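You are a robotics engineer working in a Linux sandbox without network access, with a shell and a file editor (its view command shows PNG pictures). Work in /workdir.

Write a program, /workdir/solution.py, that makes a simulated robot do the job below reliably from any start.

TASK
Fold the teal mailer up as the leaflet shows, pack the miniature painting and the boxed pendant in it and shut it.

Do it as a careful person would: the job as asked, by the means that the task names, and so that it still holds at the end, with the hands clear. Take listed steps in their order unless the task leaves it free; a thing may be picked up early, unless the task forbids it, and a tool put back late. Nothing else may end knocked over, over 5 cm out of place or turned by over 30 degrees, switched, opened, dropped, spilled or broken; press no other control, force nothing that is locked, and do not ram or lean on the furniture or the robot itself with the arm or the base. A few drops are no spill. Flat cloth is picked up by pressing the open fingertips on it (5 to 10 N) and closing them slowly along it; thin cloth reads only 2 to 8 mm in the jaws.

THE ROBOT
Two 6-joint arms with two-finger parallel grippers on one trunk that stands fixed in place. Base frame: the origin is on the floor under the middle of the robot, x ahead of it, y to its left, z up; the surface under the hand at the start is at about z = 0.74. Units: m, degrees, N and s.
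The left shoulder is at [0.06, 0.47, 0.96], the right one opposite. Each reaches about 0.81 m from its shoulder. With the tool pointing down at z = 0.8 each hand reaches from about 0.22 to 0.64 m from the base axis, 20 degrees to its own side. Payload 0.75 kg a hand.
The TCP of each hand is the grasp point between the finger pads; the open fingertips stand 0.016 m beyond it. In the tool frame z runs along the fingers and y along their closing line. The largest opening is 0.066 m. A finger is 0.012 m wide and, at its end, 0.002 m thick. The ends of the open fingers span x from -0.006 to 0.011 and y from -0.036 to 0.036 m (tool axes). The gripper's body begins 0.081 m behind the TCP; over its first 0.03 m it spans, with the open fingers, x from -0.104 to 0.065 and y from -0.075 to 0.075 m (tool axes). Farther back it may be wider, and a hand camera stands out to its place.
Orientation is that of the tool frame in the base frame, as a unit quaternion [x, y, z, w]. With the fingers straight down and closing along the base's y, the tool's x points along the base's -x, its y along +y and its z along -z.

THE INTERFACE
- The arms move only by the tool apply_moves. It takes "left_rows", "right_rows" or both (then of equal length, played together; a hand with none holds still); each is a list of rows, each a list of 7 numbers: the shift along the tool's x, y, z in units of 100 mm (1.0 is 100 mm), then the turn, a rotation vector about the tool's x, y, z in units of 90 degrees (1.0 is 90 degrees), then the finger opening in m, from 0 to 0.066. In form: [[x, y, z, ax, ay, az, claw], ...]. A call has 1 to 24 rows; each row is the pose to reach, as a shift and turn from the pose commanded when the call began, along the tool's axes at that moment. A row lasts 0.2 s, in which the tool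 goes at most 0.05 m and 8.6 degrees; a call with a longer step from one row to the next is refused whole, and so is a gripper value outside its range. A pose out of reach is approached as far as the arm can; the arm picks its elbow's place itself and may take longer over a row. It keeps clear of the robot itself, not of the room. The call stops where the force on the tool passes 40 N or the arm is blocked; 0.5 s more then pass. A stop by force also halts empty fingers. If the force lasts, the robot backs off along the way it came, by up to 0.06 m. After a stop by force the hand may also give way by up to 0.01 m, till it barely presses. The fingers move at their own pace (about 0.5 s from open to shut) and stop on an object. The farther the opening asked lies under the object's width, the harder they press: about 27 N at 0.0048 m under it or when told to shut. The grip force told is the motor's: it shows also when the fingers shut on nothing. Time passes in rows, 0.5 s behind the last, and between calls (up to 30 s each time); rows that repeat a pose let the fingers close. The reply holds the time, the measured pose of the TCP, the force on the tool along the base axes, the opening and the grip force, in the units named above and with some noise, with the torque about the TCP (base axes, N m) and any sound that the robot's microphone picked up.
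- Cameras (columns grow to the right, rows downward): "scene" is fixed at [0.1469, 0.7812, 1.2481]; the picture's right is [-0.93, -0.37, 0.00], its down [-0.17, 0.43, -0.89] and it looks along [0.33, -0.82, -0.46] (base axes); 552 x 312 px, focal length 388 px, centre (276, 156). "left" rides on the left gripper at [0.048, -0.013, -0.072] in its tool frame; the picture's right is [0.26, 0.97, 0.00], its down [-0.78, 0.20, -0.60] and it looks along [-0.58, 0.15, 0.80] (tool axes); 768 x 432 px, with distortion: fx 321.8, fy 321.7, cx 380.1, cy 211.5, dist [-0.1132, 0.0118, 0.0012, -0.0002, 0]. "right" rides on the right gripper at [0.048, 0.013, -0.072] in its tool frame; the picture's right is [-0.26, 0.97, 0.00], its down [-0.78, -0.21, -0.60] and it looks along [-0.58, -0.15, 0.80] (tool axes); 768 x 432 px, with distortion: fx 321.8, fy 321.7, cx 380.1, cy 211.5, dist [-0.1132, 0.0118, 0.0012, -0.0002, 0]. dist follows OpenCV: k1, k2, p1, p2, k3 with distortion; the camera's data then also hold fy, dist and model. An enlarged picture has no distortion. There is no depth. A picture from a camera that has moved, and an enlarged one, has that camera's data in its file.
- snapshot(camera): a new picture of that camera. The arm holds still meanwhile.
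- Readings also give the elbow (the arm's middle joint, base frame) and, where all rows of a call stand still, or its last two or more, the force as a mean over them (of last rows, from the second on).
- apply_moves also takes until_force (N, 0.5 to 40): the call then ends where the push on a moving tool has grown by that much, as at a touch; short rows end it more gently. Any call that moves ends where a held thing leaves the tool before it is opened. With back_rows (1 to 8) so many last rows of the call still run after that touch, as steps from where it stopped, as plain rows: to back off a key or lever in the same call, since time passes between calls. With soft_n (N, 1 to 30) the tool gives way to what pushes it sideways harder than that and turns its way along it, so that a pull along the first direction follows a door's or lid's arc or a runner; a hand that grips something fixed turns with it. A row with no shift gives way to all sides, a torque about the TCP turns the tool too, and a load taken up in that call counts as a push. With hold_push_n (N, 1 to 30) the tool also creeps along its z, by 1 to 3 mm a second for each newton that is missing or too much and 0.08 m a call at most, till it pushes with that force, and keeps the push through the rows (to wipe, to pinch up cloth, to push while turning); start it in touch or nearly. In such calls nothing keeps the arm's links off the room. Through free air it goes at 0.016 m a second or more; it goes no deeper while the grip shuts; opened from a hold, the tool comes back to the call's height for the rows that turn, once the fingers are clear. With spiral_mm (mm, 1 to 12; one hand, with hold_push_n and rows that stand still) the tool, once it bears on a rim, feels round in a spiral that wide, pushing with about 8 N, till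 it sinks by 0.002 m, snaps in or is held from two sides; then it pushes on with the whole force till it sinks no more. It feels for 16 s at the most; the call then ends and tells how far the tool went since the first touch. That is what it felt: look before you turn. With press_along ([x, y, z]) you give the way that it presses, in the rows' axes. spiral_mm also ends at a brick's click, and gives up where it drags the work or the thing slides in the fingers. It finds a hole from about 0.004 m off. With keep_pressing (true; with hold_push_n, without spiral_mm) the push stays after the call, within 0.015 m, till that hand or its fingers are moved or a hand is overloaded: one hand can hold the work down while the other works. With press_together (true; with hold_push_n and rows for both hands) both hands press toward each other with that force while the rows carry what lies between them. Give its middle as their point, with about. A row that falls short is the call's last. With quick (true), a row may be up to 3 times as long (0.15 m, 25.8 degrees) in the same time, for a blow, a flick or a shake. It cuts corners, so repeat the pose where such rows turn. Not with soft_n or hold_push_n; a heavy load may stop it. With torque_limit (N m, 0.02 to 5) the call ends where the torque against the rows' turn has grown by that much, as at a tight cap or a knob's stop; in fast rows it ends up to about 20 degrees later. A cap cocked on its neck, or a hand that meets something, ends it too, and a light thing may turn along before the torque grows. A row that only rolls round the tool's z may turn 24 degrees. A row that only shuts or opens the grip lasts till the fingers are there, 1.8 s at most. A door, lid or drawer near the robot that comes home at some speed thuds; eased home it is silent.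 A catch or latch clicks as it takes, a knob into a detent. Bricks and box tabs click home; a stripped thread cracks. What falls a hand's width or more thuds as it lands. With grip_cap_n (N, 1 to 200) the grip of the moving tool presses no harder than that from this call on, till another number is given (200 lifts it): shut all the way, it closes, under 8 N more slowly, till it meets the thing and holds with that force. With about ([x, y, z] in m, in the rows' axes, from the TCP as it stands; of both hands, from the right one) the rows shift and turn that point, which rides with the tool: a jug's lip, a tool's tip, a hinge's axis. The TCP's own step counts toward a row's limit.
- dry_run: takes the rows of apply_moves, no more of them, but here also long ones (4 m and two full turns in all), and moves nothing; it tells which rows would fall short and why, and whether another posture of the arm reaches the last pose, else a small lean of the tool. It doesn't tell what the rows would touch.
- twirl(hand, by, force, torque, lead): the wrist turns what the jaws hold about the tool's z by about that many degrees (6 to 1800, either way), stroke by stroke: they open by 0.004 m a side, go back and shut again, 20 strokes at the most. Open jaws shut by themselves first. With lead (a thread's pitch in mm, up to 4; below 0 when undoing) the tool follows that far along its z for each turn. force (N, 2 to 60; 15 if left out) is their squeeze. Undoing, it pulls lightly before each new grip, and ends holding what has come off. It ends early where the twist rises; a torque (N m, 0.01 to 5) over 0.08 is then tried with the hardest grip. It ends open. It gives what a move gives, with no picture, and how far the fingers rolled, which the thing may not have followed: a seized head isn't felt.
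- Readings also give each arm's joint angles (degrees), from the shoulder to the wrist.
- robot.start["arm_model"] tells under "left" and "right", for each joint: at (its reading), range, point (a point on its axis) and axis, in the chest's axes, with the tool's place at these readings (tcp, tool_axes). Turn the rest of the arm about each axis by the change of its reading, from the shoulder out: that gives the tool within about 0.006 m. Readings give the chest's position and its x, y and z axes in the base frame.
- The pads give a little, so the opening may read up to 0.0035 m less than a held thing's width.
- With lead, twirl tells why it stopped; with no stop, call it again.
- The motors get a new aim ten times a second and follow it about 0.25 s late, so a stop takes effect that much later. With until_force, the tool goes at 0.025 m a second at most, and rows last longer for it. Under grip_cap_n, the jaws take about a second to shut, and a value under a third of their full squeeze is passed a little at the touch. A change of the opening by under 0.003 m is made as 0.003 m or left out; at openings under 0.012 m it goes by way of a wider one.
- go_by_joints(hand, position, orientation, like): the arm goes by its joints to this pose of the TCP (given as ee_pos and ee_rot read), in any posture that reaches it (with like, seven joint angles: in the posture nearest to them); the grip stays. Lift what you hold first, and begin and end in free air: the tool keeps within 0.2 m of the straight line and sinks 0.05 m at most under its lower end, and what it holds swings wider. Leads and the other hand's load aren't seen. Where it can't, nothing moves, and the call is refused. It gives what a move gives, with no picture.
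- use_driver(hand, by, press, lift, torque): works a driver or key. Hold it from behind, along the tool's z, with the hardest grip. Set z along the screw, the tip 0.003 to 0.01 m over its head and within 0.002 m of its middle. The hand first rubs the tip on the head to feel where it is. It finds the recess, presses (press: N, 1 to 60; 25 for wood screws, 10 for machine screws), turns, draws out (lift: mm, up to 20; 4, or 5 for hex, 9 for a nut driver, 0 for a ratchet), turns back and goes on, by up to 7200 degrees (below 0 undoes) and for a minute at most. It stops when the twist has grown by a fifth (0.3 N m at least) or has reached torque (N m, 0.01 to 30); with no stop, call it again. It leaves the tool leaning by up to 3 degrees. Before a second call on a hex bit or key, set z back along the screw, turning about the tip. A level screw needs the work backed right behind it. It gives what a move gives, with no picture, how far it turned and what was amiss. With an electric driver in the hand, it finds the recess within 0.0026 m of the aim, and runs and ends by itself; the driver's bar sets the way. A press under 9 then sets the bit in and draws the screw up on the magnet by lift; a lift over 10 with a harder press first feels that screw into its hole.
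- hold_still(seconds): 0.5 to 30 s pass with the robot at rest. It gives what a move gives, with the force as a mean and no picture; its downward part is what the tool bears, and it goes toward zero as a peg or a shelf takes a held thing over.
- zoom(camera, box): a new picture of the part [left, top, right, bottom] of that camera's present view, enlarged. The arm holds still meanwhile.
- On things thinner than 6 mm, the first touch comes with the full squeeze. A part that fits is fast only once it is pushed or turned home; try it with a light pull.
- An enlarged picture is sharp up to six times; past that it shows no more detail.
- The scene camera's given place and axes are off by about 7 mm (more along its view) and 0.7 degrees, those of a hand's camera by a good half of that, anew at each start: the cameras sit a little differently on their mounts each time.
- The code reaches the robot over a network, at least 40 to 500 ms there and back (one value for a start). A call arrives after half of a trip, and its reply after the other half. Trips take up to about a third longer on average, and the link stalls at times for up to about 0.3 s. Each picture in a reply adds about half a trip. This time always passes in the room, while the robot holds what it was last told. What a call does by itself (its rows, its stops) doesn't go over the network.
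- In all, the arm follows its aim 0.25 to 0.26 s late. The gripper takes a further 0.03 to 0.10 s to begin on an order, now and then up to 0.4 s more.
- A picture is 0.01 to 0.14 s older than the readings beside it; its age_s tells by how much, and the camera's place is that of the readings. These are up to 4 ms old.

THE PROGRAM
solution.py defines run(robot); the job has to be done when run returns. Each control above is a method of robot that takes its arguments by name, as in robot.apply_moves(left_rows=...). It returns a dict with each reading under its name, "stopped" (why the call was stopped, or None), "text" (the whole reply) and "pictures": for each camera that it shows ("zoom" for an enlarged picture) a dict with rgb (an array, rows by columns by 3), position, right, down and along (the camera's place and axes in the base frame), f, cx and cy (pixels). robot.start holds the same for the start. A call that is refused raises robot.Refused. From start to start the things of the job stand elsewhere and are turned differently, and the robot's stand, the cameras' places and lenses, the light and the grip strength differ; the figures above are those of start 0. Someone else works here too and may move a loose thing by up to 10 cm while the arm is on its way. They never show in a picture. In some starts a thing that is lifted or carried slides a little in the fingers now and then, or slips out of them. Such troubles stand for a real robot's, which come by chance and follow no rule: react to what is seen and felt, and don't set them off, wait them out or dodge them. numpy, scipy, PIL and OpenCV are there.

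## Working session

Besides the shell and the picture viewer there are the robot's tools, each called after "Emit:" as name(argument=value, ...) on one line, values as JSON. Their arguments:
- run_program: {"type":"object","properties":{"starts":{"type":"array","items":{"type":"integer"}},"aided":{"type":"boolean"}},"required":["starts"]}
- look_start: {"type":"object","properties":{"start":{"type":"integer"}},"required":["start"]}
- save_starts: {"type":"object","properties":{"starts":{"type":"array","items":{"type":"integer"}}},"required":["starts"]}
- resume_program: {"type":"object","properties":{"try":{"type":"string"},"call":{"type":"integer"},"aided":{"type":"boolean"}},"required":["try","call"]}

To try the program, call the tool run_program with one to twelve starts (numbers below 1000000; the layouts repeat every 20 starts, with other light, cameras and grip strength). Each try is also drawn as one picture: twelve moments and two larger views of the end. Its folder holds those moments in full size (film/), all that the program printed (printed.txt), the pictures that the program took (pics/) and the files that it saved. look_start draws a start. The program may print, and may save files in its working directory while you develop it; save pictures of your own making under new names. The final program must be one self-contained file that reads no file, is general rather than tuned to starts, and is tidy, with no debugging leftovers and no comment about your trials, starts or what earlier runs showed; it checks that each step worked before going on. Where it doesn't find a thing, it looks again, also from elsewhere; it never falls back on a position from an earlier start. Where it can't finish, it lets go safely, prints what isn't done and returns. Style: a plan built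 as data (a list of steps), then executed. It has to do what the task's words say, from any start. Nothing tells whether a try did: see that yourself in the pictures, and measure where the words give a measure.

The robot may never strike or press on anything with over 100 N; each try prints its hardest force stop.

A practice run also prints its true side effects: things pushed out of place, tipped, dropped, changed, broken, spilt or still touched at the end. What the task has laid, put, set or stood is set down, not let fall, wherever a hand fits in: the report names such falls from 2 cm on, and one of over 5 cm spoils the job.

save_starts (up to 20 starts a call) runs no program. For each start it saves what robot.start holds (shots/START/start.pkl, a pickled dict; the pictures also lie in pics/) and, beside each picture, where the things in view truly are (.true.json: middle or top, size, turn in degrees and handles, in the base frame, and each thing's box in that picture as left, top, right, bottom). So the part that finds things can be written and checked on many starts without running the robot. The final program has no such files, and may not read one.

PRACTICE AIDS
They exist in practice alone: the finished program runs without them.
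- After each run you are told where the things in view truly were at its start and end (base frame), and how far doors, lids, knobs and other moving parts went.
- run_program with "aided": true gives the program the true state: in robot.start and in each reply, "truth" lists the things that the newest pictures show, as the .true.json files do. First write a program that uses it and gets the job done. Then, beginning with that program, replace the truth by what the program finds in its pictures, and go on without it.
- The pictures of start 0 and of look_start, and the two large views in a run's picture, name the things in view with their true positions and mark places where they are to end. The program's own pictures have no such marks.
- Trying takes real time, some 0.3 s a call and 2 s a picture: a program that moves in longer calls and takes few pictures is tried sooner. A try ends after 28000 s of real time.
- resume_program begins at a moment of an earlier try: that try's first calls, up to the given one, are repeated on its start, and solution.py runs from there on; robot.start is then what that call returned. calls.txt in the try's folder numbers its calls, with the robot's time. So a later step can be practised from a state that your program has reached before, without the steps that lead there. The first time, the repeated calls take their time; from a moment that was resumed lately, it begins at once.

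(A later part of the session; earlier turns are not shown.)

Emit:
run_program(starts=[1008,1009,1010,1011,1012,1013,1014,1015,1016,1017,1018,1003], aided=false)

```text
start 1008: the program ran to its end; ended at 1407 s after 686 calls; force stops 0; side effects: none; picture: runs/071_start1008/film.png
truly, at the start (base frame, m): teal mailer middle [0.364, 0.039, 0.741], turned -42.0 degrees; miniature painting middle [0.34, 0.313, 0.748], turned -116.0 degrees; teal mailer inside top [0.367, 0.042, 0.743], turned -42.0 degrees; boxed pendant middle [0.35, -0.303, 0.749], turned -60.0 degrees; teal mailer right front ear middle [0.391, -0.092, 0.741], turned to -0.0 degrees (shut 90.0, open 0.0); teal mailer front wall middle [0.31, -0.021, 0.741], turned to 0.0 degrees (shut 90.0, open 0.0); teal mailer right outer wall middle [0.452, -0.039, 0.741], turned to -0.0 degrees (shut 90.0, open 0.0); teal mailer right wall top middle [0.476, -0.061, 0.741], turned to -0.0 degrees (shut 90.0, open 0.0); teal mailer left back ear middle [0.337, 0.17, 0.741], turned to 0.0 degrees (shut 90.0, open 0.0); teal mailer left outer wall middle [0.276, 0.118, 0.741], turned to -0.0 degrees (shut 90.0, open 0.0); teal mailer right inner wall middle [0.5, -0.083, 0.741], turned to -0.0 degrees (shut 90.0, open 0.0); teal mailer left wall top middle [0.251, 0.14, 0.741], turned to -0.0 degrees (shut 90.0, open 0.0); teal mailer back wall middle [0.418, 0.1, 0.741], turned to -0.0 degrees (shut 90.0, open 0.0); teal mailer left inner wall middle [0.228, 0.161, 0.741], turned to -0.0 degrees (shut 90.0, open 0.0); teal mailer left lid wing middle [0.398, 0.225, 0.741], turned to 0.0 degrees (shut 90.0, open 0.0); teal mailer left front ear middle [0.231, 0.052, 0.741],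 turned to -0.0 degrees (shut 90.0, open 0.0)
truly, at the end (base frame, m): teal mailer middle [0.353, -0.003, 0.741], turned -91.0 degrees; teal mailer right wall top middle [0.352, -0.088, 0.8], turned to 91.1 degrees (shut 90.0, open 0.0); teal mailer left wall top middle [0.354, 0.083, 0.801], turned to 89.5 degrees (shut 90.0, open 0.0); teal mailer right outer wall middle [0.352, -0.091, 0.771], turned to 89.5 degrees (shut 90.0, open 0.0); teal mailer right inner wall middle [0.352, -0.084, 0.772], turned to 88.2 degrees (shut 90.0, open 0.0); teal mailer right lid wing middle [0.353, -0.078, 0.777], turned to 95.0 degrees (shut 90.0, open 0.0); teal mailer left outer wall middle [0.354, 0.086, 0.771], turned to 89.5 degrees (shut 90.0, open 0.0); teal mailer left inner wall middle [0.354, 0.079, 0.772], turned to 89.8 degrees (shut 90.0, open 0.0); teal mailer left lid wing middle [0.355, 0.073, 0.777], turned to 94.9 degrees (shut 90.0, open 0.0); teal mailer lid middle [0.353, -0.003, 0.798], turned to 91.5 degrees (shut 90.0, open 0.0); teal mailer front wall middle [0.301, -0.002, 0.771], turned to 89.3 degrees (shut 90.0, open 0.0); teal mailer tuck flap middle [0.304, -0.002, 0.77], turned to 88.1 degrees (shut 90.0, open 0.0); teal mailer back wall middle [0.404, -0.003, 0.771], turned to 91.2 degrees (shut 90.0, open 0.0)
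truly, parts that move: teal mailer right front ear turns from 90 (shut) to 0 (open) degrees: -0 at the start, -21.3 to 161.2 on the way, 89.4 at the end; teal mailer front wall turns from 90 (shut) to 0 (open) degrees: 0 at the start, 0 to 144.1 on the way, 89.3 at the end; teal mailer right outer wall turns from 90 (shut) to 0 (open) degrees: -0 at the start, -0.1 to 90.6 on the way, 89.5 at the end; teal mailer right wall top turns from 90 (shut) to 0 (open) degrees: -0 at the start, -0 to 98.3 on the way, 91.1 at the end; teal mailer left back ear turns from 90 (shut) to 0 (open) degrees: 0 at the start, -7.7 to 155.5 on the way, 89.5 at the end; teal mailer left outer wall turns from 90 (shut) to 0 (open) degrees: -0 at the start, -0.1 to 91.4 on the way, 89.5 at the end; teal mailer right inner wall turns from 90 (shut) to 0 (open) degrees: -0 at the start, -0.1 to 109.1 on the way, 88.2 at the end; teal mailer left wall top turns from 90 (shut) to 0 (open) degrees: -0 at the start, -0 to 91.6 on the way, 89.5 at the end
The mailer is folded, packed and shut.

start 1009: the program ran to its end; ended at 1239 s after 698 calls; force stops 0; side effects: none; picture: runs/071_start1009/film.png
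truly, at the start (base frame, m): teal mailer middle [0.411, -0.153, 0.741], turned -110.0 degrees; miniature painting middle [0.462, 0.229, 0.748], turned -60.0 degrees; teal mailer inside top [0.415, -0.154, 0.743], turned -110.0 degrees; boxed pendant middle [0.402, -0.389, 0.749], turned -125.0 degrees; teal mailer left front ear middle [0.373, -0.025, 0.741], turned to -0.0 degrees (shut 90.0, open 0.0); teal mailer front wall middle [0.335, -0.125, 0.741], turned to 0.0 degrees (shut 90.0, open 0.0); teal mailer right inner wall middle [0.349, -0.325, 0.741], turned to -0.0 degrees (shut 90.0, open 0.0); teal mailer right wall top middle [0.36, -0.294, 0.741], turned to -0.0 degrees (shut 90.0, open 0.0); teal mailer left outer wall middle [0.451, -0.042, 0.741], turned to -0.0 degrees (shut 90.0, open 0.0); teal mailer right outer wall middle [0.371, -0.264, 0.741], turned to -0.0 degrees (shut 90.0, open 0.0); teal mailer left wall top middle [0.462, -0.011, 0.741], turned to -0.0 degrees (shut 90.0, open 0.0); teal mailer right back ear middle [0.449, -0.281, 0.741], turned to 0.0 degrees (shut 90.0, open 0.0); teal mailer left inner wall middle [0.473, 0.019, 0.741], turned to -0.0 degrees (shut 90.0, open 0.0); teal mailer right front ear middle [0.3, -0.227, 0.741], turned to -0.0 degrees (shut 90.0, open 0.0); teal mailer right lid wing middle [0.529, -0.3, 0.741], turned to 0.0 degrees (shut 90.0, open 0.0); teal mailer left back ear middle [0.522, -0.079, 0.741], turned to 0.0 degrees (shut 90.0, open 0.0)
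truly, at the end (base frame, m): teal mailer middle [0.351, 0.005, 0.741], turned -90.0 degrees; teal mailer right wall top middle [0.35, -0.08, 0.8], turned to 91.2 degrees (shut 90.0, open 0.0); teal mailer left wall top middle [0.351, 0.09, 0.8], turned to 91.9 degrees (shut 90.0, open 0.0); teal mailer right outer wall middle [0.35, -0.084, 0.771], turned to 89.5 degrees (shut 90.0, open 0.0); teal mailer left outer wall middle [0.351, 0.093, 0.771], turned to 89.5 degrees (shut 90.0, open 0.0); teal mailer right inner wall middle [0.35, -0.077, 0.772], turned to 88.1 degrees (shut 90.0, open 0.0); teal mailer right lid wing middle [0.351, -0.071, 0.777], turned to 94.5 degrees (shut 90.0, open 0.0); teal mailer left inner wall middle [0.351, 0.086, 0.772], turned to 87.4 degrees (shut 90.0, open 0.0); teal mailer left lid wing middle [0.353, 0.08, 0.777], turned to 93.9 degrees (shut 90.0, open 0.0); teal mailer lid middle [0.351, 0.005, 0.798], turned to 91.5 degrees (shut 90.0, open 0.0); teal mailer front wall middle [0.299, 0.005, 0.771], turned to 89.3 degrees (shut 90.0, open 0.0); teal mailer tuck flap middle [0.302, 0.005, 0.77], turned to 88.1 degrees (shut 90.0, open 0.0); teal mailer back wall middle [0.402, 0.004, 0.771], turned to 91.2 degrees (shut 90.0, open 0.0)
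truly, parts that move: teal mailer left front ear turns from 90 (shut) to 0 (open) degrees: -0 at the start, -19.1 to 160.5 on the way, 89.4 at the end; teal mailer front wall turns from 90 (shut) to 0 (open) degrees: 0 at the start, 0 to 143.2 on the way, 89.3 at the end; teal mailer right inner wall turns from 90 (shut) to 0 (open) degrees: -0 at the start, -0.1 to 110 on the way, 88.1 at the end; teal mailer right wall top turns from 90 (shut) to 0 (open) degrees: -0 at the start, -0 to 98.2 on the way, 91.2 at the end; teal mailer left outer wall turns from 90 (shut) to 0 (open) degrees: -0 at the start, -0.1 to 91.5 on the way, 89.5 at the end; teal mailer right outer wall turns from 90 (shut) to 0 (open) degrees: -0 at the start, -0.1 to 90.5 on the way, 89.5 at the end; teal mailer left wall top turns from 90 (shut) to 0 (open) degrees: -0 at the start, -0 to 93.3 on the way, 91.9 at the end; teal mailer right back ear turns from 90 (shut) to 0 (open) degrees: 0 at the start, -10.3 to 154.1 on the way, 89.5 at the end
The mailer is folded, packed and shut.

start 1010: the program ran to its end; ended at 1383 s after 698 calls; force stops 0; side effects: none; picture: runs/071_start1010/film.png
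truly, at the start (base frame, m): teal mailer middle [0.296, -0.008, 0.741], turned -97.0 degrees; miniature painting middle [0.332, 0.334, 0.748], turned -101.0 degrees; teal mailer inside top [0.3, -0.009, 0.743], turned -97.0 degrees; boxed pendant middle [0.293, -0.285, 0.749], turned -85.0 degrees; teal mailer left inner wall middle [0.317, 0.173, 0.741], turned to -0.0 degrees (shut 90.0, open 0.0); teal mailer left wall top middle [0.314, 0.142, 0.741], turned to -0.0 degrees (shut 90.0, open 0.0); teal mailer left back ear middle [0.387, 0.089, 0.741], turned to 0.0 degrees (shut 90.0, open 0.0); teal mailer left outer wall middle [0.31, 0.109, 0.741], turned to -0.0 degrees (shut 90.0, open 0.0); teal mailer left lid wing middle [0.467, 0.07, 0.741], turned to 0.0 degrees (shut 90.0, open 0.0); teal mailer right wall top middle [0.278, -0.158, 0.741], turned to -0.0 degrees (shut 90.0, open 0.0); teal mailer right outer wall middle [0.282, -0.125, 0.741], turned to -0.0 degrees (shut 90.0, open 0.0); teal mailer right inner wall middle [0.274, -0.19, 0.741], turned to -0.0 degrees (shut 90.0, open 0.0); teal mailer right back ear middle [0.362, -0.124, 0.741], turned to 0.0 degrees (shut 90.0, open 0.0); teal mailer left front ear middle [0.229, 0.108, 0.741], turned to -0.0 degrees (shut 90.0, open 0.0); teal mailer right front ear middle [0.204, -0.105, 0.741], turned to -0.0 degrees (shut 90.0, open 0.0); teal mailer back wall middle [0.376, -0.018, 0.741], turned to -0.0 degrees (shut 90.0, open 0.0)
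truly, at the end (base frame, m): teal mailer middle [0.344, 0.003, 0.741], turned -89.0 degrees; teal mailer left wall top middle [0.342, 0.088, 0.801], turned to 89.7 degrees (shut 90.0, open 0.0); teal mailer right wall top middle [0.346, -0.082, 0.801], turned to 90.0 degrees (shut 90.0, open 0.0); teal mailer left outer wall middle [0.342, 0.092, 0.771], turned to 89.5 degrees (shut 90.0, open 0.0); teal mailer right outer wall middle [0.346, -0.085, 0.771], turned to 89.5 degrees (shut 90.0, open 0.0); teal mailer left inner wall middle [0.342, 0.085, 0.772], turned to 89.6 degrees (shut 90.0, open 0.0); teal mailer left lid wing middle [0.343, 0.078, 0.777], turned to 95.3 degrees (shut 90.0, open 0.0); teal mailer right inner wall middle [0.345, -0.078, 0.772], turned to 89.3 degrees (shut 90.0, open 0.0); teal mailer right lid wing middle [0.346, -0.072, 0.777], turned to 95.0 degrees (shut 90.0, open 0.0); teal mailer lid middle [0.344, 0.003, 0.798], turned to 91.5 degrees (shut 90.0, open 0.0); teal mailer front wall middle [0.292, 0.002, 0.771], turned to 89.3 degrees (shut 90.0, open 0.0); teal mailer tuck flap middle [0.295, 0.002, 0.77], turned to 88.1 degrees (shut 90.0, open 0.0); teal mailer back wall middle [0.395, 0.004, 0.771], turned to 91.2 degrees (shut 90.0, open 0.0); mailer leaflet middle [0.715, 0.091, 0.873], turned -110.0 degrees
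truly, parts that move: teal mailer left inner wall turns from 90 (shut) to 0 (open) degrees: -0 at the start, -0.1 to 109 on the way, 89.6 at the end; teal mailer left wall top turns from 90 (shut) to 0 (open) degrees: -0 at the start, -0 to 94.1 on the way, 89.7 at the end; teal mailer left back ear turns from 90 (shut) to 0 (open) degrees: 0 at the start, -1.8 to 160.1 on the way, 89.5 at the end; teal mailer left outer wall turns from 90 (shut) to 0 (open) degrees: -0 at the start, -0.1 to 91.5 on the way, 89.5 at the end; teal mailer left lid wing turns from 90 (shut) to 0 (open) degrees: 0 at the start, -0.4 to 172 on the way, 95.3 at the end; teal mailer right wall top turns from 90 (shut) to 0 (open) degrees: -0 at the start, -0 to 98.4 on the way, 90 at the end; teal mailer right outer wall turns from 90 (shut) to 0 (open) degrees: -0 at the start, -0.1 to 90.5 on the way, 89.5 at the end; teal mailer right inner wall turns from 90 (shut) to 0 (open) degrees: -0 at the start, -0.1 to 109.1 on the way, 89.3 at the end
The mailer is folded, packed and shut.

start 1011: the program ran to its end; ended at 1213 s after 648 calls; force stops 0; side effects: none; picture: runs/071_start1011/film.png
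truly, at the start (base frame, m): teal mailer middle [0.343, 0.042, 0.741], turned -62.0 degrees; miniature painting middle [0.379, 0.271, 0.748], turned -76.0 degrees; teal mailer inside top [0.347, 0.044, 0.743], turned -62.0 degrees; boxed pendant middle [0.387, -0.368, 0.749], turned -126.0 degrees; teal mailer right front ear middle [0.323, -0.09, 0.741], turned to -0.0 degrees (shut 90.0, open 0.0); teal mailer right outer wall middle [0.398, -0.062, 0.741], turned to -0.0 degrees (shut 90.0, open 0.0); teal mailer right wall top middle [0.414, -0.091, 0.741], turned to -0.0 degrees (shut 90.0, open 0.0); teal mailer right inner wall middle [0.429, -0.12, 0.741], turned to -0.0 degrees (shut 90.0, open 0.0); teal mailer front wall middle [0.272, 0.004, 0.741], turned to 0.0 degrees (shut 90.0, open 0.0); teal mailer right back ear middle [0.464, -0.016, 0.741], turned to 0.0 degrees (shut 90.0, open 0.0); teal mailer left outer wall middle [0.288, 0.146, 0.741], turned to -0.0 degrees (shut 90.0, open 0.0); teal mailer left back ear middle [0.363, 0.174, 0.741], turned to 0.0 degrees (shut 90.0, open 0.0); teal mailer left wall top middle [0.273, 0.175, 0.741], turned to -0.0 degrees (shut 90.0, open 0.0); teal mailer left inner wall middle [0.258, 0.204, 0.741], turned to -0.0 degrees (shut 90.0, open 0.0); teal mailer back wall middle [0.415, 0.08, 0.741], turned to -0.0 degrees (shut 90.0, open 0.0); teal mailer left front ear middle [0.223, 0.1, 0.741], turned to -0.0 degrees (shut 90.0, open 0.0)
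truly, at the end (base frame, m): teal mailer right wall top middle [0.341, -0.089, 0.801], turned to 90.3 degrees (shut 90.0, open 0.0); teal mailer left wall top middle [0.343, 0.082, 0.801], turned to 89.7 degrees (shut 90.0, open 0.0); teal mailer right outer wall middle [0.341, -0.092, 0.771], turned to 89.5 degrees (shut 90.0, open 0.0); teal mailer left outer wall middle [0.344, 0.085, 0.771], turned to 89.5 degrees (shut 90.0, open 0.0); teal mailer right inner wall middle [0.342, -0.085, 0.772], turned to 89.0 degrees (shut 90.0, open 0.0); teal mailer right lid wing middle [0.343, -0.079, 0.777], turned to 94.8 degrees (shut 90.0, open 0.0); teal mailer left inner wall middle [0.343, 0.078, 0.772], turned to 89.6 degrees (shut 90.0, open 0.0); teal mailer left lid wing middle [0.345, 0.072, 0.777], turned to 94.1 degrees (shut 90.0, open 0.0); teal mailer lid middle [0.343, -0.004, 0.798], turned to 91.5 degrees (shut 90.0, open 0.0); teal mailer front wall middle [0.291, -0.003, 0.771], turned to 89.3 degrees (shut 90.0, open 0.0); teal mailer tuck flap middle [0.294, -0.003, 0.77], turned to 88.0 degrees (shut 90.0, open 0.0); teal mailer back wall middle [0.393, -0.004, 0.771], turned to 91.2 degrees (shut 90.0, open 0.0)
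truly, parts that move: teal mailer right front ear turns from 90 (shut) to 0 (open) degrees: -0 at the start, -17.4 to 157.3 on the way, 89.4 at the end; teal mailer right outer wall turns from 90 (shut) to 0 (open) degrees: -0 at the start, -0.1 to 90.5 on the way, 89.5 at the end; teal mailer right wall top turns from 90 (shut) to 0 (open) degrees: -0 at the start, -0 to 98.3 on the way, 90.3 at the end; teal mailer right inner wall turns from 90 (shut) to 0 (open) degrees: -0 at the start, -0.1 to 109.8 on the way, 89 at the end; teal mailer front wall turns from 90 (shut) to 0 (open) degrees: 0 at the start, 0 to 142.6 on the way, 89.3 at the end; teal mailer right back ear turns from 90 (shut) to 0 (open) degrees: 0 at the start, -10 to 154.5 on the way, 89.5 at the end; teal mailer left outer wall turns from 90 (shut) to 0 (open) degrees: -0 at the start, -0 to 91.9 on the way, 89.5 at the end; teal mailer left back ear turns from 90 (shut) to 0 (open) degrees: 0 at the start, -1.4 to 158.5 on the way, 89.5 at the end
The mailer is folded, packed and shut.

start 1012: the program ran to its end; ended at 1255 s after 722 calls; force stops 0; side effects: none; picture: runs/071_start1012/film.png
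truly, at the start (base frame, m): teal mailer middle [0.339, -0.051, 0.741], turned -74.0 degrees; miniature painting middle [0.37, 0.269, 0.748], turned -58.0 degrees; teal mailer inside top [0.343, -0.05, 0.743], turned -74.0 degrees; boxed pendant middle [0.374, -0.337, 0.749], turned -118.0 degrees; teal mailer right wall top middle [0.38, -0.196, 0.741], turned to -0.0 degrees (shut 90.0, open 0.0); teal mailer right inner wall middle [0.389, -0.227, 0.741], turned to -0.0 degrees (shut 90.0, open 0.0); teal mailer right outer wall middle [0.371, -0.164, 0.741], turned to -0.0 degrees (shut 90.0, open 0.0); teal mailer left wall top middle [0.298, 0.094, 0.741], turned to -0.0 degrees (shut 90.0, open 0.0); teal mailer left inner wall middle [0.289, 0.125, 0.741], turned to -0.0 degrees (shut 90.0, open 0.0); teal mailer left outer wall middle [0.307, 0.063, 0.741], turned to -0.0 degrees (shut 90.0, open 0.0); teal mailer left back ear middle [0.386, 0.074, 0.741], turned to 0.0 degrees (shut 90.0, open 0.0); teal mailer right front ear middle [0.292, -0.176, 0.741], turned to -0.0 degrees (shut 90.0, open 0.0); teal mailer right back ear middle [0.445, -0.132, 0.741], turned to 0.0 degrees (shut 90.0, open 0.0); teal mailer left front ear middle [0.233, 0.031, 0.741], turned to -0.0 degrees (shut 90.0, open 0.0); teal mailer left lid wing middle [0.466, 0.088, 0.741], turned to 0.0 degrees (shut 90.0, open 0.0); teal mailer front wall middle [0.261, -0.073, 0.741], turned to 0.0 degrees (shut 90.0, open 0.0)
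truly, at the end (base frame, m): teal mailer middle [0.361, 0.003, 0.741], turned -91.0 degrees; teal mailer right wall top middle [0.359, -0.082, 0.8], turned to 91.6 degrees (shut 90.0, open 0.0); teal mailer left wall top middle [0.362, 0.088, 0.801], turned to 89.1 degrees (shut 90.0, open 0.0); teal mailer right outer wall middle [0.359, -0.086, 0.771], turned to 89.5 degrees (shut 90.0, open 0.0); teal mailer left outer wall middle [0.362, 0.091, 0.771], turned to 89.5 degrees (shut 90.0, open 0.0); teal mailer right inner wall middle [0.359, -0.079, 0.772], turned to 87.7 degrees (shut 90.0, open 0.0); teal mailer right lid wing middle [0.36, -0.073, 0.777], turned to 94.6 degrees (shut 90.0, open 0.0); teal mailer left inner wall middle [0.362, 0.084, 0.772], turned to 90.2 degrees (shut 90.0, open 0.0); teal mailer left lid wing middle [0.363, 0.078, 0.777], turned to 94.2 degrees (shut 90.0, open 0.0); teal mailer lid middle [0.361, 0.003, 0.798], turned to 91.5 degrees (shut 90.0, open 0.0); teal mailer front wall middle [0.309, 0.004, 0.771], turned to 89.3 degrees (shut 90.0, open 0.0); teal mailer tuck flap middle [0.312, 0.004, 0.77], turned to 88.1 degrees (shut 90.0, open 0.0); teal mailer back wall middle [0.412, 0.002, 0.771], turned to 91.2 degrees (shut 90.0, open 0.0)
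truly, parts that move: teal mailer right wall top turns from 90 (shut) to 0 (open) degrees: -0 at the start, -0 to 98.4 on the way, 91.6 at the end; teal mailer right inner wall turns from 90 (shut) to 0 (open) degrees: -0 at the start, -0.1 to 109.2 on the way, 87.7 at the end; teal mailer right outer wall turns from 90 (shut) to 0 (open) degrees: -0 at the start, -0.1 to 90.5 on the way, 89.5 at the end; teal mailer left wall top turns from 90 (shut) to 0 (open) degrees: -0 at the start, -0 to 93.1 on the way, 89.1 at the end; teal mailer left inner wall turns from 90 (shut) to 0 (open) degrees: -0 at the start, -0 to 109.3 on the way, 90.2 at the end; teal mailer left outer wall turns from 90 (shut) to 0 (open) degrees: -0 at the start, -0.1 to 91.7 on the way, 89.5 at the end; teal mailer left back ear turns from 90 (shut) to 0 (open) degrees: 0 at the start, -1.3 to 158.8 on the way, 89.5 at the end; teal mailer right front ear turns from 90 (shut) to 0 (open) degrees: -0 at the start, -17.7 to 157 on the way, 89.4 at the end
pack the miniature painting: the miniature painting has been moved
The mailer is folded, packed and shut.

start 1013: the program ran to its end; ended at 1365 s after 703 calls; force stops 0; side effects: none; picture: runs/071_start1013/film.png
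truly, at the start (base frame, m): teal mailer middle [0.329, -0.018, 0.741], turned -59.0 degrees; miniature painting middle [0.327, 0.28, 0.748], turned -91.0 degrees; teal mailer inside top [0.332, -0.015, 0.743], turned -59.0 degrees; boxed pendant middle [0.285, -0.382, 0.749], turned -101.0 degrees; teal mailer left back ear middle [0.341, 0.116, 0.741], turned to 0.0 degrees (shut 90.0, open 0.0); teal mailer left outer wall middle [0.268, 0.083, 0.741], turned to -0.0 degrees (shut 90.0, open 0.0); teal mailer left wall top middle [0.251, 0.112, 0.741], turned to -0.0 degrees (shut 90.0, open 0.0); teal mailer back wall middle [0.398, 0.024, 0.741], turned to -0.0 degrees (shut 90.0, open 0.0); teal mailer left lid wing middle [0.415, 0.15, 0.741], turned to 0.0 degrees (shut 90.0, open 0.0); teal mailer left inner wall middle [0.234, 0.139, 0.741], turned to -0.0 degrees (shut 90.0, open 0.0); teal mailer lid middle [0.466, 0.065, 0.741], turned to -0.0 degrees (shut 90.0, open 0.0); teal mailer left front ear middle [0.205, 0.033, 0.741], turned to -0.0 degrees (shut 90.0, open 0.0); teal mailer right front ear middle [0.316, -0.151, 0.741], turned to -0.0 degrees (shut 90.0, open 0.0); teal mailer right inner wall middle [0.423, -0.174, 0.741], turned to -0.0 degrees (shut 90.0, open 0.0); teal mailer right wall top middle [0.407, -0.147, 0.741], turned to -0.0 degrees (shut 90.0, open 0.0); teal mailer right outer wall middle [0.39, -0.119, 0.741], turned to -0.0 degrees (shut 90.0, open 0.0)
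truly, at the end (base frame, m): teal mailer middle [0.349, 0.005, 0.741], turned -91.0 degrees; teal mailer left wall top middle [0.351, 0.091, 0.8], turned to 91.2 degrees (shut 90.0, open 0.0); teal mailer right wall top middle [0.348, -0.08, 0.8], turned to 92.6 degrees (shut 90.0, open 0.0); teal mailer left outer wall middle [0.351, 0.094, 0.771], turned to 89.5 degrees (shut 90.0, open 0.0); teal mailer right outer wall middle [0.348, -0.083, 0.771], turned to 89.5 degrees (shut 90.0, open 0.0); teal mailer left inner wall middle [0.351, 0.087, 0.772], turned to 88.1 degrees (shut 90.0, open 0.0); teal mailer left lid wing middle [0.352, 0.08, 0.777], turned to 95.4 degrees (shut 90.0, open 0.0); teal mailer right inner wall middle [0.348, -0.076, 0.772], turned to 86.7 degrees (shut 90.0, open 0.0); teal mailer right lid wing middle [0.349, -0.07, 0.777], turned to 94.6 degrees (shut 90.0, open 0.0); teal mailer lid middle [0.35, 0.005, 0.798], turned to 91.5 degrees (shut 90.0, open 0.0); teal mailer front wall middle [0.298, 0.006, 0.771], turned to 89.3 degrees (shut 90.0, open 0.0); teal mailer tuck flap middle [0.301, 0.006, 0.77], turned to 88.1 degrees (shut 90.0, open 0.0); teal mailer back wall middle [0.4, 0.004, 0.771], turned to 91.2 degrees (shut 90.0, open 0.0)
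truly, parts that move: teal mailer left back ear turns from 90 (shut) to 0 (open) degrees: 0 at the start, -9.3 to 161.7 on the way, 89.5 at the end; teal mailer left outer wall turns from 90 (shut) to 0 (open) degrees: -0 at the start, -0.1 to 92.1 on the way, 89.5 at the end; teal mailer left wall top turns from 90 (shut) to 0 (open) degrees: -0 at the start, -0 to 92.3 on the way, 91.2 at the end; teal mailer back wall turns from 90 (shut) to 0 (open) degrees: -0 at the start, -0 to 91.3 on the way, 91.2 at the end; teal mailer left lid wing turns from 90 (shut) to 0 (open) degrees: 0 at the start, 0 to 172 on the way, 95.4 at the end; teal mailer left inner wall turns from 90 (shut) to 0 (open) degrees: -0 at the start, -0 to 109.3 on the way, 88.1 at the end; teal mailer lid turns from 90 (shut) to 0 (open) degrees: -0 at the start, -2.2 to 91.5 on the way, 91.5 at the end; teal mailer left front ear turns from 90 (shut) to 0 (open) degrees: -0 at the start, -14.6 to 158.2 on the way, 89.4 at the end
The mailer is folded, packed and shut.

start 1014: the program ran to its end; ended at 1271 s after 698 calls; force stops 0; side effects: none; picture: runs/071_start1014/film.png
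truly, at the start (base frame, m): teal mailer middle [0.388, 0.093, 0.741], turned -28.0 degrees; miniature painting middle [0.324, 0.375, 0.748], turned -91.0 degrees; teal mailer inside top [0.39, 0.097, 0.743], turned -28.0 degrees; boxed pendant middle [0.356, -0.238, 0.749], turned -117.0 degrees; teal mailer left lid wing middle [0.377, 0.281, 0.741], turned to 0.0 degrees (shut 90.0, open 0.0); teal mailer tuck flap middle [0.499, 0.301, 0.741], turned to -0.0 degrees (shut 90.0, open 0.0); teal mailer lid middle [0.463, 0.235, 0.741], turned to -0.0 degrees (shut 90.0, open 0.0); teal mailer front wall middle [0.35, 0.022, 0.741], turned to 0.0 degrees (shut 90.0, open 0.0); teal mailer left back ear middle [0.331, 0.214, 0.741], turned to 0.0 degrees (shut 90.0, open 0.0); teal mailer back wall middle [0.426, 0.165, 0.741], turned to -0.0 degrees (shut 90.0, open 0.0); teal mailer left front ear middle [0.256, 0.074, 0.741], turned to -0.0 degrees (shut 90.0, open 0.0); teal mailer right lid wing middle [0.55, 0.188, 0.741], turned to 0.0 degrees (shut 90.0, open 0.0); teal mailer right front ear middle [0.445, -0.028, 0.741], turned to -0.0 degrees (shut 90.0, open 0.0); teal mailer left outer wall middle [0.284, 0.149, 0.741], turned to -0.0 degrees (shut 90.0, open 0.0); teal mailer left wall top middle [0.255, 0.164, 0.741], turned to -0.0 degrees (shut 90.0, open 0.0); teal mailer right back ear middle [0.52, 0.113, 0.741], turned to 0.0 degrees (shut 90.0, open 0.0)
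truly, at the end (base frame, m): teal mailer middle [0.344, 0.001, 0.741], turned -91.0 degrees; teal mailer left wall top middle [0.345, 0.086, 0.801], turned to 89.2 degrees (shut 90.0, open 0.0); teal mailer right wall top middle [0.343, -0.084, 0.8], turned to 90.5 degrees (shut 90.0, open 0.0); teal mailer left outer wall middle [0.345, 0.09, 0.771], turned to 89.5 degrees (shut 90.0, open 0.0); teal mailer right outer wall middle [0.343, -0.087, 0.771], turned to 89.5 degrees (shut 90.0, open 0.0); teal mailer left inner wall middle [0.345, 0.083, 0.772], turned to 90.1 degrees (shut 90.0, open 0.0); teal mailer left lid wing middle [0.346, 0.076, 0.777], turned to 94.8 degrees (shut 90.0, open 0.0); teal mailer right inner wall middle [0.343, -0.08, 0.772], turned to 88.8 degrees (shut 90.0, open 0.0); teal mailer right lid wing middle [0.345, -0.074, 0.777], turned to 94.4 degrees (shut 90.0, open 0.0); teal mailer lid middle [0.345, 0.001, 0.798], turned to 91.5 degrees (shut 90.0, open 0.0); teal mailer front wall middle [0.292, 0.002, 0.771], turned to 89.3 degrees (shut 90.0, open 0.0); teal mailer tuck flap middle [0.295, 0.002, 0.77], turned to 88.1 degrees (shut 90.0, open 0.0); teal mailer back wall middle [0.395, 0.001, 0.771], turned to 91.2 degrees (shut 90.0, open 0.0)
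truly, parts that move: teal mailer left lid wing turns from 90 (shut) to 0 (open) degrees: 0 at the start, 0 to 172 on the way, 94.8 at the end; teal mailer tuck flap turns from 90 (shut) to 0 (open) degrees: -0 at the start, -0 to 119.6 on the way, 88.1 at the end; teal mailer lid turns from 90 (shut) to 0 (open) degrees: -0 at the start, -1.8 to 91.5 on the way, 91.5 at the end; teal mailer front wall turns from 90 (shut) to 0 (open) degrees: 0 at the start, 0 to 142.9 on the way, 89.3 at the end; teal mailer left back ear turns from 90 (shut) to 0 (open) degrees: 0 at the start, -10.5 to 156.8 on the way, 89.5 at the end; teal mailer back wall turns from 90 (shut) to 0 (open) degrees: -0 at the start, -0.1 to 91.3 on the way, 91.2 at the end; teal mailer left front ear turns from 90 (shut) to 0 (open) degrees: -0 at the start, -18.2 to 157.3 on the way, 89.4 at the end; teal mailer right lid wing turns from 90 (shut) to 0 (open) degrees: 0 at the start, 0 to 172 on the way, 94.4 at the end
The mailer is folded, packed and shut.

start 1015: the program ran to its end; ended at 1434 s after 696 calls; force stops 0; side effects: none; picture: runs/071_start1015/film.png
truly, at the start (base frame, m): teal mailer middle [0.371, 0.002, 0.741], turned -114.0 degrees; miniature painting middle [0.406, 0.273, 0.748], turned -76.0 degrees; teal mailer inside top [0.374, 0.0, 0.743], turned -114.0 degrees; boxed pendant middle [0.386, -0.361, 0.749], turned -99.0 degrees; teal mailer left front ear middle [0.343, 0.132, 0.741], turned to -0.0 degrees (shut 90.0, open 0.0); teal mailer front wall middle [0.297, 0.035, 0.741], turned to 0.0 degrees (shut 90.0, open 0.0); teal mailer left outer wall middle [0.419, 0.109, 0.741], turned to -0.0 degrees (shut 90.0, open 0.0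); teal mailer left wall top middle [0.433, 0.139, 0.741], turned to -0.0 degrees (shut 90.0, open 0.0); teal mailer left inner wall middle [0.446, 0.168, 0.741], turned to -0.0 degrees (shut 90.0, open 0.0); teal mailer left back ear middle [0.488, 0.067, 0.741], turned to 0.0 degrees (shut 90.0, open 0.0); teal mailer back wall middle [0.445, -0.032, 0.741], turned to -0.0 degrees (shut 90.0, open 0.0); teal mailer right front ear middle [0.254, -0.063, 0.741], turned to -0.0 degrees (shut 90.0, open 0.0); teal mailer right wall top middle [0.309, -0.136, 0.741], turned to -0.0 degrees (shut 90.0, open 0.0); teal mailer right outer wall middle [0.322, -0.106, 0.741], turned to -0.0 degrees (shut 90.0, open 0.0); teal mailer right inner wall middle [0.295, -0.165, 0.741], turned to -0.0 degrees (shut 90.0, open 0.0); teal mailer right back ear middle [0.399, -0.129, 0.741], turned to 0.0 degrees (shut 90.0, open 0.0)
truly, at the end (base frame, m): teal mailer middle [0.35, -0.002, 0.741], turned -90.0 degrees; teal mailer right wall top middle [0.35, -0.088, 0.801], turned to 90.3 degrees (shut 90.0, open 0.0); teal mailer left wall top middle [0.349, 0.083, 0.801], turned to 90.0 degrees (shut 90.0, open 0.0); teal mailer right outer wall middle [0.35, -0.091, 0.771], turned to 89.5 degrees (shut 90.0, open 0.0); teal mailer right inner wall middle [0.35, -0.084, 0.772], turned to 89.0 degrees (shut 90.0, open 0.0); teal mailer left outer wall middle [0.349, 0.086, 0.771], turned to 89.5 degrees (shut 90.0, open 0.0); teal mailer right lid wing middle [0.351, -0.078, 0.777], turned to 94.7 degrees (shut 90.0, open 0.0); teal mailer left inner wall middle [0.349, 0.079, 0.772], turned to 89.3 degrees (shut 90.0, open 0.0); teal mailer left lid wing middle [0.351, 0.073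, 0.777], turned to 95.3 degrees (shut 90.0, open 0.0); teal mailer lid middle [0.35, -0.002, 0.798], turned to 91.5 degrees (shut 90.0, open 0.0); teal mailer front wall middle [0.298, -0.003, 0.771], turned to 89.3 degrees (shut 90.0, open 0.0); teal mailer tuck flap middle [0.301, -0.003, 0.77], turned to 88.1 degrees (shut 90.0, open 0.0); teal mailer back wall middle [0.401, -0.002, 0.771], turned to 91.2 degrees (shut 90.0, open 0.0)
truly, parts that move: teal mailer left front ear turns from 90 (shut) to 0 (open) degrees: -0 at the start, -20.8 to 157.9 on the way, 89.4 at the end; teal mailer front wall turns from 90 (shut) to 0 (open) degrees: 0 at the start, 0 to 143.9 on the way, 89.3 at the end; teal mailer left outer wall turns from 90 (shut) to 0 (open) degrees: -0 at the start, -0.1 to 91.4 on the way, 89.5 at the end; teal mailer left wall top turns from 90 (shut) to 0 (open) degrees: -0 at the start, -0.1 to 92.2 on the way, 90 at the end; teal mailer left inner wall turns from 90 (shut) to 0 (open) degrees: -0 at the start, -0.1 to 110.9 on the way, 89.3 at the end; teal mailer left back ear turns from 90 (shut) to 0 (open) degrees: 0 at the start, -1.3 to 159.8 on the way, 89.5 at the end; teal mailer back wall turns from 90 (shut) to 0 (open) degrees: -0 at the start, -0 to 91.3 on the way, 91.2 at the end; teal mailer right front ear turns from 90 (shut) to 0 (open) degrees: -0 at the start, -20.8 to 158 on the way, 89.4 at the end
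pack the miniature painting: the miniature painting has been moved
The mailer is folded, packed and shut.

start 1016: the program ran to its end; ended at 1334 s after 754 calls; force stops 1, the hardest at 40 N; side effects: none; picture: runs/071_start1016/film.png
truly, at the start (base frame, m): teal mailer middle [0.339, -0.044, 0.741], turned -128.0 degrees; miniature painting middle [0.355, 0.323, 0.748], turned -122.0 degrees; teal mailer inside top [0.342, -0.046, 0.743], turned -128.0 degrees; boxed pendant middle [0.34, -0.306, 0.749], turned -120.0 degrees; teal mailer left front ear middle [0.343, 0.09, 0.741], turned to -0.0 degrees (shut 90.0, open 0.0); teal mailer right back ear middle [0.336, -0.178, 0.741], turned to 0.0 degrees (shut 90.0, open 0.0); teal mailer right outer wall middle [0.267, -0.137, 0.741], turned to -0.0 degrees (shut 90.0, open 0.0); teal mailer front wall middle [0.276, 0.006, 0.741], turned to 0.0 degrees (shut 90.0, open 0.0); teal mailer right wall top middle [0.246, -0.163, 0.741], turned to -0.0 degrees (shut 90.0, open 0.0); teal mailer right inner wall middle [0.227, -0.188, 0.741], turned to -0.0 degrees (shut 90.0, open 0.0); teal mailer right lid wing middle [0.405, -0.22, 0.741], turned to 0.0 degrees (shut 90.0, open 0.0); teal mailer back wall middle [0.403, -0.094, 0.741], turned to -0.0 degrees (shut 90.0, open 0.0); teal mailer left outer wall middle [0.412, 0.049, 0.741], turned to -0.0 degrees (shut 90.0, open 0.0); teal mailer right front ear middle [0.21, -0.08, 0.741], turned to -0.0 degrees (shut 90.0, open 0.0); teal mailer left wall top middle [0.432, 0.075, 0.741], turned to -0.0 degrees (shut 90.0, open 0.0); teal mailer lid middle [0.466, -0.143, 0.741], turned to -0.0 degrees (shut 90.0, open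 0.0)
truly, at the end (base frame, m): teal mailer middle [0.361, -0.009, 0.741], turned -90.0 degrees; teal mailer right wall top middle [0.361, -0.094, 0.8], turned to 91.3 degrees (shut 90.0, open 0.0); teal mailer left wall top middle [0.361, 0.076, 0.8], turned to 90.8 degrees (shut 90.0, open 0.0); teal mailer right outer wall middle [0.361, -0.098, 0.771], turned to 89.5 degrees (shut 90.0, open 0.0); teal mailer right inner wall middle [0.361, -0.09, 0.772], turned to 88.0 degrees (shut 90.0, open 0.0); teal mailer right lid wing middle [0.362, -0.084, 0.777], turned to 94.4 degrees (shut 90.0, open 0.0); teal mailer left outer wall middle [0.361, 0.08, 0.771], turned to 89.5 degrees (shut 90.0, open 0.0); teal mailer left inner wall middle [0.361, 0.072, 0.772], turned to 88.5 degrees (shut 90.0, open 0.0); teal mailer left lid wing middle [0.362, 0.066, 0.777], turned to 94.6 degrees (shut 90.0, open 0.0); teal mailer lid middle [0.361, -0.009, 0.798], turned to 91.5 degrees (shut 90.0, open 0.0); teal mailer front wall middle [0.309, -0.009, 0.771], turned to 89.3 degrees (shut 90.0, open 0.0); teal mailer tuck flap middle [0.312, -0.009, 0.77], turned to 88.1 degrees (shut 90.0, open 0.0); teal mailer back wall middle [0.412, -0.009, 0.771], turned to 91.2 degrees (shut 90.0, open 0.0)
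truly, parts that move: teal mailer left front ear turns from 90 (shut) to 0 (open) degrees: -0 at the start, -20.4 to 159.7 on the way, 89.4 at the end; teal mailer right back ear turns from 90 (shut) to 0 (open) degrees: 0 at the start, -9.3 to 158.1 on the way, 89.5 at the end; teal mailer right outer wall turns from 90 (shut) to 0 (open) degrees: -0 at the start, -0.1 to 90.5 on the way, 89.5 at the end; teal mailer front wall turns from 90 (shut) to 0 (open) degrees: 0 at the start, 0 to 143.7 on the way, 89.3 at the end; teal mailer right wall top turns from 90 (shut) to 0 (open) degrees: -0 at the start, -0 to 98.3 on the way, 91.3 at the end; teal mailer right inner wall turns from 90 (shut) to 0 (open) degrees: -0 at the start, -0.1 to 108.9 on the way, 88 at the end; teal mailer right lid wing turns from 90 (shut) to 0 (open) degrees: 0 at the start, 0 to 172 on the way, 94.4 at the end; teal mailer back wall turns from 90 (shut) to 0 (open) degrees: -0 at the start, -0 to 91.3 on the way, 91.2 at the end
crease the left side: stopped in row 2 (right hand): the force on the tool passed its limit at 40 N (the readings are from after the stop); the commanded pose is now the measured one
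The mailer is folded, packed and shut.

start 1017: the program ran to its end; ended at 1342 s after 665 calls; force stops 0; side effects: none; picture: runs/071_start1017/film.png
truly, at the start (base frame, m): teal mailer middle [0.461, 0.16, 0.741], turned -57.0 degrees; miniature painting middle [0.513, 0.411, 0.748], turned -79.0 degrees; teal mailer inside top [0.465, 0.163, 0.743], turned -57.0 degrees; boxed pendant middle [0.481, -0.19, 0.749], turned -57.0 degrees; teal mailer left inner wall middle [0.361, 0.313, 0.741], turned to -0.0 degrees (shut 90.0, open 0.0); teal mailer left wall top middle [0.378, 0.286, 0.741], turned to -0.0 degrees (shut 90.0, open 0.0); teal mailer right front ear middle [0.454, 0.027, 0.741], turned to -0.0 degrees (shut 90.0, open 0.0); teal mailer left outer wall middle [0.397, 0.259, 0.741], turned to -0.0 degrees (shut 90.0, open 0.0); teal mailer left front ear middle [0.336, 0.206, 0.741], turned to -0.0 degrees (shut 90.0, open 0.0); teal mailer front wall middle [0.394, 0.116, 0.741], turned to 0.0 degrees (shut 90.0, open 0.0); teal mailer left back ear middle [0.469, 0.294, 0.741], turned to 0.0 degrees (shut 90.0, open 0.0); teal mailer right outer wall middle [0.526, 0.062, 0.741], turned to -0.0 degrees (shut 90.0, open 0.0); teal mailer right wall top middle [0.545, 0.034, 0.741], turned to -0.0 degrees (shut 90.0, open 0.0); teal mailer right inner wall middle [0.562, 0.008, 0.741], turned to -0.0 degrees (shut 90.0, open 0.0); teal mailer left lid wing middle [0.541, 0.331, 0.741], turned to 0.0 degrees (shut 90.0, open 0.0); teal mailer back wall middle [0.529, 0.205, 0.741], turned to -0.0 degrees (shut 90.0, open 0.0)
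truly, at the end (base frame, m): teal mailer middle [0.358, 0.01, 0.741], turned -89.0 degrees; teal mailer left wall top middle [0.357, 0.095, 0.801], turned to 89.5 degrees (shut 90.0, open 0.0); teal mailer right wall top middle [0.359, -0.076, 0.8], turned to 91.5 degrees (shut 90.0, open 0.0); teal mailer left outer wall middle [0.357, 0.098, 0.771], turned to 89.5 degrees (shut 90.0, open 0.0); teal mailer left inner wall middle [0.357, 0.091, 0.772], turned to 89.8 degrees (shut 90.0, open 0.0); teal mailer left lid wing middle [0.358, 0.085, 0.777], turned to 95.1 degrees (shut 90.0, open 0.0); teal mailer right outer wall middle [0.359, -0.079, 0.771], turned to 89.5 degrees (shut 90.0, open 0.0); teal mailer right inner wall middle [0.359, -0.072, 0.772], turned to 87.8 degrees (shut 90.0, open 0.0); teal mailer right lid wing middle [0.36, -0.066, 0.777], turned to 95.0 degrees (shut 90.0, open 0.0); teal mailer lid middle [0.358, 0.01, 0.798], turned to 91.5 degrees (shut 90.0, open 0.0); teal mailer front wall middle [0.306, 0.009, 0.771], turned to 89.3 degrees (shut 90.0, open 0.0); teal mailer tuck flap middle [0.309, 0.009, 0.77], turned to 88.0 degrees (shut 90.0, open 0.0); teal mailer back wall middle [0.409, 0.01, 0.771], turned to 91.2 degrees (shut 90.0, open 0.0)
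truly, parts that move: teal mailer left inner wall turns from 90 (shut) to 0 (open) degrees: -0 at the start, -0.1 to 109.7 on the way, 89.8 at the end; teal mailer left wall top turns from 90 (shut) to 0 (open) degrees: -0 at the start, -0 to 93.7 on the way, 89.5 at the end; teal mailer right front ear turns from 90 (shut) to 0 (open) degrees: -0 at the start, -17.9 to 159.3 on the way, 89.4 at the end; teal mailer left outer wall turns from 90 (shut) to 0 (open) degrees: -0 at the start, -0.1 to 91.7 on the way, 89.5 at the end; teal mailer left front ear turns from 90 (shut) to 0 (open) degrees: -0 at the start, -17.9 to 156.5 on the way, 89.4 at the end; teal mailer front wall turns from 90 (shut) to 0 (open) degrees: 0 at the start, -0.9 to 142.8 on the way, 89.3 at the end; teal mailer left back ear turns from 90 (shut) to 0 (open) degrees: 0 at the start, -4.4 to 158 on the way, 89.5 at the end; teal mailer right outer wall turns from 90 (shut) to 0 (open) degrees: -0 at the start, -0.1 to 90.5 on the way, 89.5 at the end
The mailer is folded, packed and shut.

start 1018: the program ran to its end; ended at 1417 s after 699 calls; force stops 0; side effects: none; picture: runs/071_start1018/film.png
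truly, at the start (base frame, m): teal mailer middle [0.396, -0.177, 0.741], turned -100.0 degrees; miniature painting middle [0.389, 0.216, 0.748], turned -91.0 degrees; teal mailer inside top [0.4, -0.177, 0.743], turned -100.0 degrees; boxed pendant middle [0.338, -0.437, 0.749], turned -67.0 degrees; teal mailer left front ear middle [0.337, -0.057, 0.741], turned to -0.0 degrees (shut 90.0, open 0.0); teal mailer left wall top middle [0.423, -0.028, 0.741], turned to -0.0 degrees (shut 90.0, open 0.0); teal mailer left outer wall middle [0.417, -0.06, 0.741], turned to -0.0 degrees (shut 90.0, open 0.0); teal mailer left inner wall middle [0.428, 0.003, 0.741], turned to -0.0 degrees (shut 90.0, open 0.0); teal mailer front wall middle [0.316, -0.162, 0.741], turned to 0.0 degrees (shut 90.0, open 0.0); teal mailer right inner wall middle [0.364, -0.357, 0.741], turned to -0.0 degrees (shut 90.0, open 0.0); teal mailer left back ear middle [0.493, -0.085, 0.741], turned to 0.0 degrees (shut 90.0, open 0.0); teal mailer right wall top middle [0.369, -0.325, 0.741], turned to -0.0 degrees (shut 90.0, open 0.0); teal mailer right back ear middle [0.455, -0.296, 0.741], turned to 0.0 degrees (shut 90.0, open 0.0); teal mailer right outer wall middle [0.375, -0.293, 0.741], turned to -0.0 degrees (shut 90.0, open 0.0); teal mailer right lid wing middle [0.537, -0.302, 0.741], turned to 0.0 degrees (shut 90.0, open 0.0); teal mailer back wall middle [0.476, -0.191, 0.741], turned to -0.0 degrees (shut 90.0, open 0.0)
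truly, at the end (base frame, m): teal mailer middle [0.356, -0.006, 0.741], turned -91.0 degrees; teal mailer right wall top middle [0.354, -0.091, 0.8], turned to 90.8 degrees (shut 90.0, open 0.0); teal mailer left wall top middle [0.357, 0.08, 0.801], turned to 90.0 degrees (shut 90.0, open 0.0); teal mailer right outer wall middle [0.354, -0.094, 0.771], turned to 89.5 degrees (shut 90.0, open 0.0); teal mailer left outer wall middle [0.357, 0.083, 0.771], turned to 89.5 degrees (shut 90.0, open 0.0); teal mailer right inner wall middle [0.354, -0.087, 0.772], turned to 88.5 degrees (shut 90.0, open 0.0); teal mailer right lid wing middle [0.355, -0.081, 0.777], turned to 94.9 degrees (shut 90.0, open 0.0); teal mailer left inner wall middle [0.357, 0.076, 0.772], turned to 89.3 degrees (shut 90.0, open 0.0); teal mailer left lid wing middle [0.358, 0.069, 0.777], turned to 95.5 degrees (shut 90.0, open 0.0); teal mailer lid middle [0.356, -0.006, 0.798], turned to 91.5 degrees (shut 90.0, open 0.0); teal mailer front wall middle [0.304, -0.005, 0.771], turned to 89.3 degrees (shut 90.0, open 0.0); teal mailer tuck flap middle [0.307, -0.005, 0.77], turned to 88.1 degrees (shut 90.0, open 0.0); teal mailer back wall middle [0.406, -0.006, 0.771], turned to 91.2 degrees (shut 90.0, open 0.0)
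truly, parts that move: teal mailer left front ear turns from 90 (shut) to 0 (open) degrees: -0 at the start, -20.1 to 159.6 on the way, 89.4 at the end; teal mailer left wall top turns from 90 (shut) to 0 (open) degrees: -0 at the start, -0 to 93.1 on the way, 90 at the end; teal mailer left outer wall turns from 90 (shut) to 0 (open) degrees: -0 at the start, -0.1 to 91.5 on the way, 89.5 at the end; teal mailer left inner wall turns from 90 (shut) to 0 (open) degrees: -0 at the start, -0.1 to 108.9 on the way, 89.3 at the end; teal mailer front wall turns from 90 (shut) to 0 (open) degrees: 0 at the start, 0 to 143.6 on the way, 89.3 at the end; teal mailer right inner wall turns from 90 (shut) to 0 (open) degrees: -0 at the start, -0.1 to 109.5 on the way, 88.5 at the end; teal mailer left back ear turns from 90 (shut) to 0 (open) degrees: 0 at the start, -4.4 to 157.3 on the way, 89.5 at the end; teal mailer right wall top turns from 90 (shut) to 0 (open) degrees: -0 at the start, -0 to 98.2 on the way, 90.8 at the end
The mailer is folded, packed and shut.

start 1003: the program ran to its end; ended at 967 s after 536 calls; force stops 1, the hardest at 40 N; side effects: none; picture: runs/071_start1003/film.png
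truly, at the start (base frame, m): teal mailer middle [0.352, 0.011, 0.741], turned -60.0 degrees; miniature painting middle [0.356, 0.311, 0.748], turned -101.0 degrees; teal mailer inside top [0.356, 0.013, 0.743], turned -60.0 degrees; boxed pendant middle [0.378, -0.273, 0.749], turned -114.0 degrees; teal mailer right wall top middle [0.427, -0.12, 0.741], turned to -0.0 degrees (shut 90.0, open 0.0); teal mailer right inner wall middle [0.443, -0.148, 0.741], turned to -0.0 degrees (shut 90.0, open 0.0); teal mailer right outer wall middle [0.411, -0.091, 0.741], turned to -0.0 degrees (shut 90.0, open 0.0); teal mailer right front ear middle [0.336, -0.121, 0.741], turned to -0.0 degrees (shut 90.0, open 0.0); teal mailer right back ear middle [0.475, -0.043, 0.741], turned to 0.0 degrees (shut 90.0, open 0.0); teal mailer front wall middle [0.282, -0.028, 0.741], turned to 0.0 degrees (shut 90.0, open 0.0); teal mailer left back ear middle [0.369, 0.144, 0.741], turned to 0.0 degrees (shut 90.0, open 0.0); teal mailer back wall middle [0.423, 0.051, 0.741], turned to -0.0 degrees (shut 90.0, open 0.0); teal mailer left lid wing middle [0.444, 0.176, 0.741], turned to 0.0 degrees (shut 90.0, open 0.0); teal mailer left inner wall middle [0.262, 0.17, 0.741], turned to -0.0 degrees (shut 90.0, open 0.0); teal mailer right lid wing middle [0.541, 0.005, 0.741], turned to 0.0 degrees (shut 90.0, open 0.0); teal mailer left wall top middle [0.278, 0.143, 0.741], turned to -0.0 degrees (shut 90.0, open 0.0)
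truly, at the end (base frame, m): teal mailer middle [0.387, -0.063, 0.747], turned -90.0 degrees; miniature painting middle [0.46, 0.275, 0.748], turned -89.0 degrees; teal mailer inside top [0.391, -0.063, 0.749], turned -90.0 degrees; teal mailer right lid wing middle [0.459, -0.154, 0.861], turned to 0.0 degrees (shut 90.0, open 0.0); teal mailer right inner wall middle [0.387, -0.245, 0.761], turned to -0.1 degrees (shut 90.0, open 0.0); teal mailer right front ear middle [0.347, -0.145, 0.787], turned to 91.3 degrees (shut 90.0, open 0.0); teal mailer right back ear middle [0.422, -0.146, 0.785], turned to 88.1 degrees (shut 90.0, open 0.0); teal mailer right outer wall middle [0.387, -0.18, 0.756], turned to 0.5 degrees (shut 90.0, open 0.0); teal mailer tuck flap middle [0.473, -0.051, 0.929], turned to -0.0 degrees (shut 90.0, open 0.0); teal mailer lid middle [0.459, -0.056, 0.854], turned to 0.6 degrees (shut 90.0, open 0.0); teal mailer left inner wall middle [0.387, 0.083, 0.787], turned to 63.1 degrees (shut 90.0, open 0.0); teal mailer left lid wing middle [0.459, 0.043, 0.848], turned to 1.0 degrees (shut 90.0, open 0.0); teal mailer left wall top middle [0.387, 0.086, 0.757], turned to 24.3 degrees (shut 90.0, open 0.0); teal mailer front wall middle [0.325, -0.061, 0.775], turned to 69.5 degrees (shut 90.0, open 0.0); teal mailer back wall middle [0.444, -0.061, 0.776], turned to 79.0 degrees (shut 90.0, open 0.0); teal mailer left outer wall middle [0.387, 0.054, 0.748], turned to 16.6 degrees (shut 90.0, open 0.0)
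truly, parts that move: teal mailer right wall top turns from 90 (shut) to 0 (open) degrees: -0 at the start, -0 to 1.1 on the way, 0.4 at the end; teal mailer right inner wall turns from 90 (shut) to 0 (open) degrees: -0 at the start, -0.1 to -0 on the way, -0.1 at the end; teal mailer right outer wall turns from 90 (shut) to 0 (open) degrees: -0 at the start, -0.1 to 0.7 on the way, 0.5 at the end; teal mailer right front ear turns from 90 (shut) to 0 (open) degrees: -0 at the start, -12.6 to 156.3 on the way, 91.3 at the end; teal mailer right back ear turns from 90 (shut) to 0 (open) degrees: 0 at the start, -9.1 to 151.3 on the way, 88.1 at the end; teal mailer front wall turns from 90 (shut) to 0 (open) degrees: 0 at the start, 0 to 140.9 on the way, 69.5 at the end; teal mailer left back ear turns from 90 (shut) to 0 (open) degrees: 0 at the start, -4 to 161.9 on the way, 94.5 at the end; teal mailer back wall turns from 90 (shut) to 0 (open) degrees: -0 at the start, -0 to 90.6 on the way, 79 at the end
roll the left side in: stopped in row 2 (left hand): the force on the tool passed its limit at 40 N (the readings are from after the stop); the commanded pose is now the measured one
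roll the left side in: the mailer cannot be made out
roll the left side in: the mailer cannot be made out
roll the left side in: the mailer cannot be made out
roll the left side in: the mailer cannot be made out
roll the left side in: the mailer cannot be made out
Not done: roll the left side in; crease the right side; roll the right side in; fold the right lid wing; fold the left lid wing; pack the miniature painting; pack the boxed pendant; bend the tuck flap; shut the lid
```

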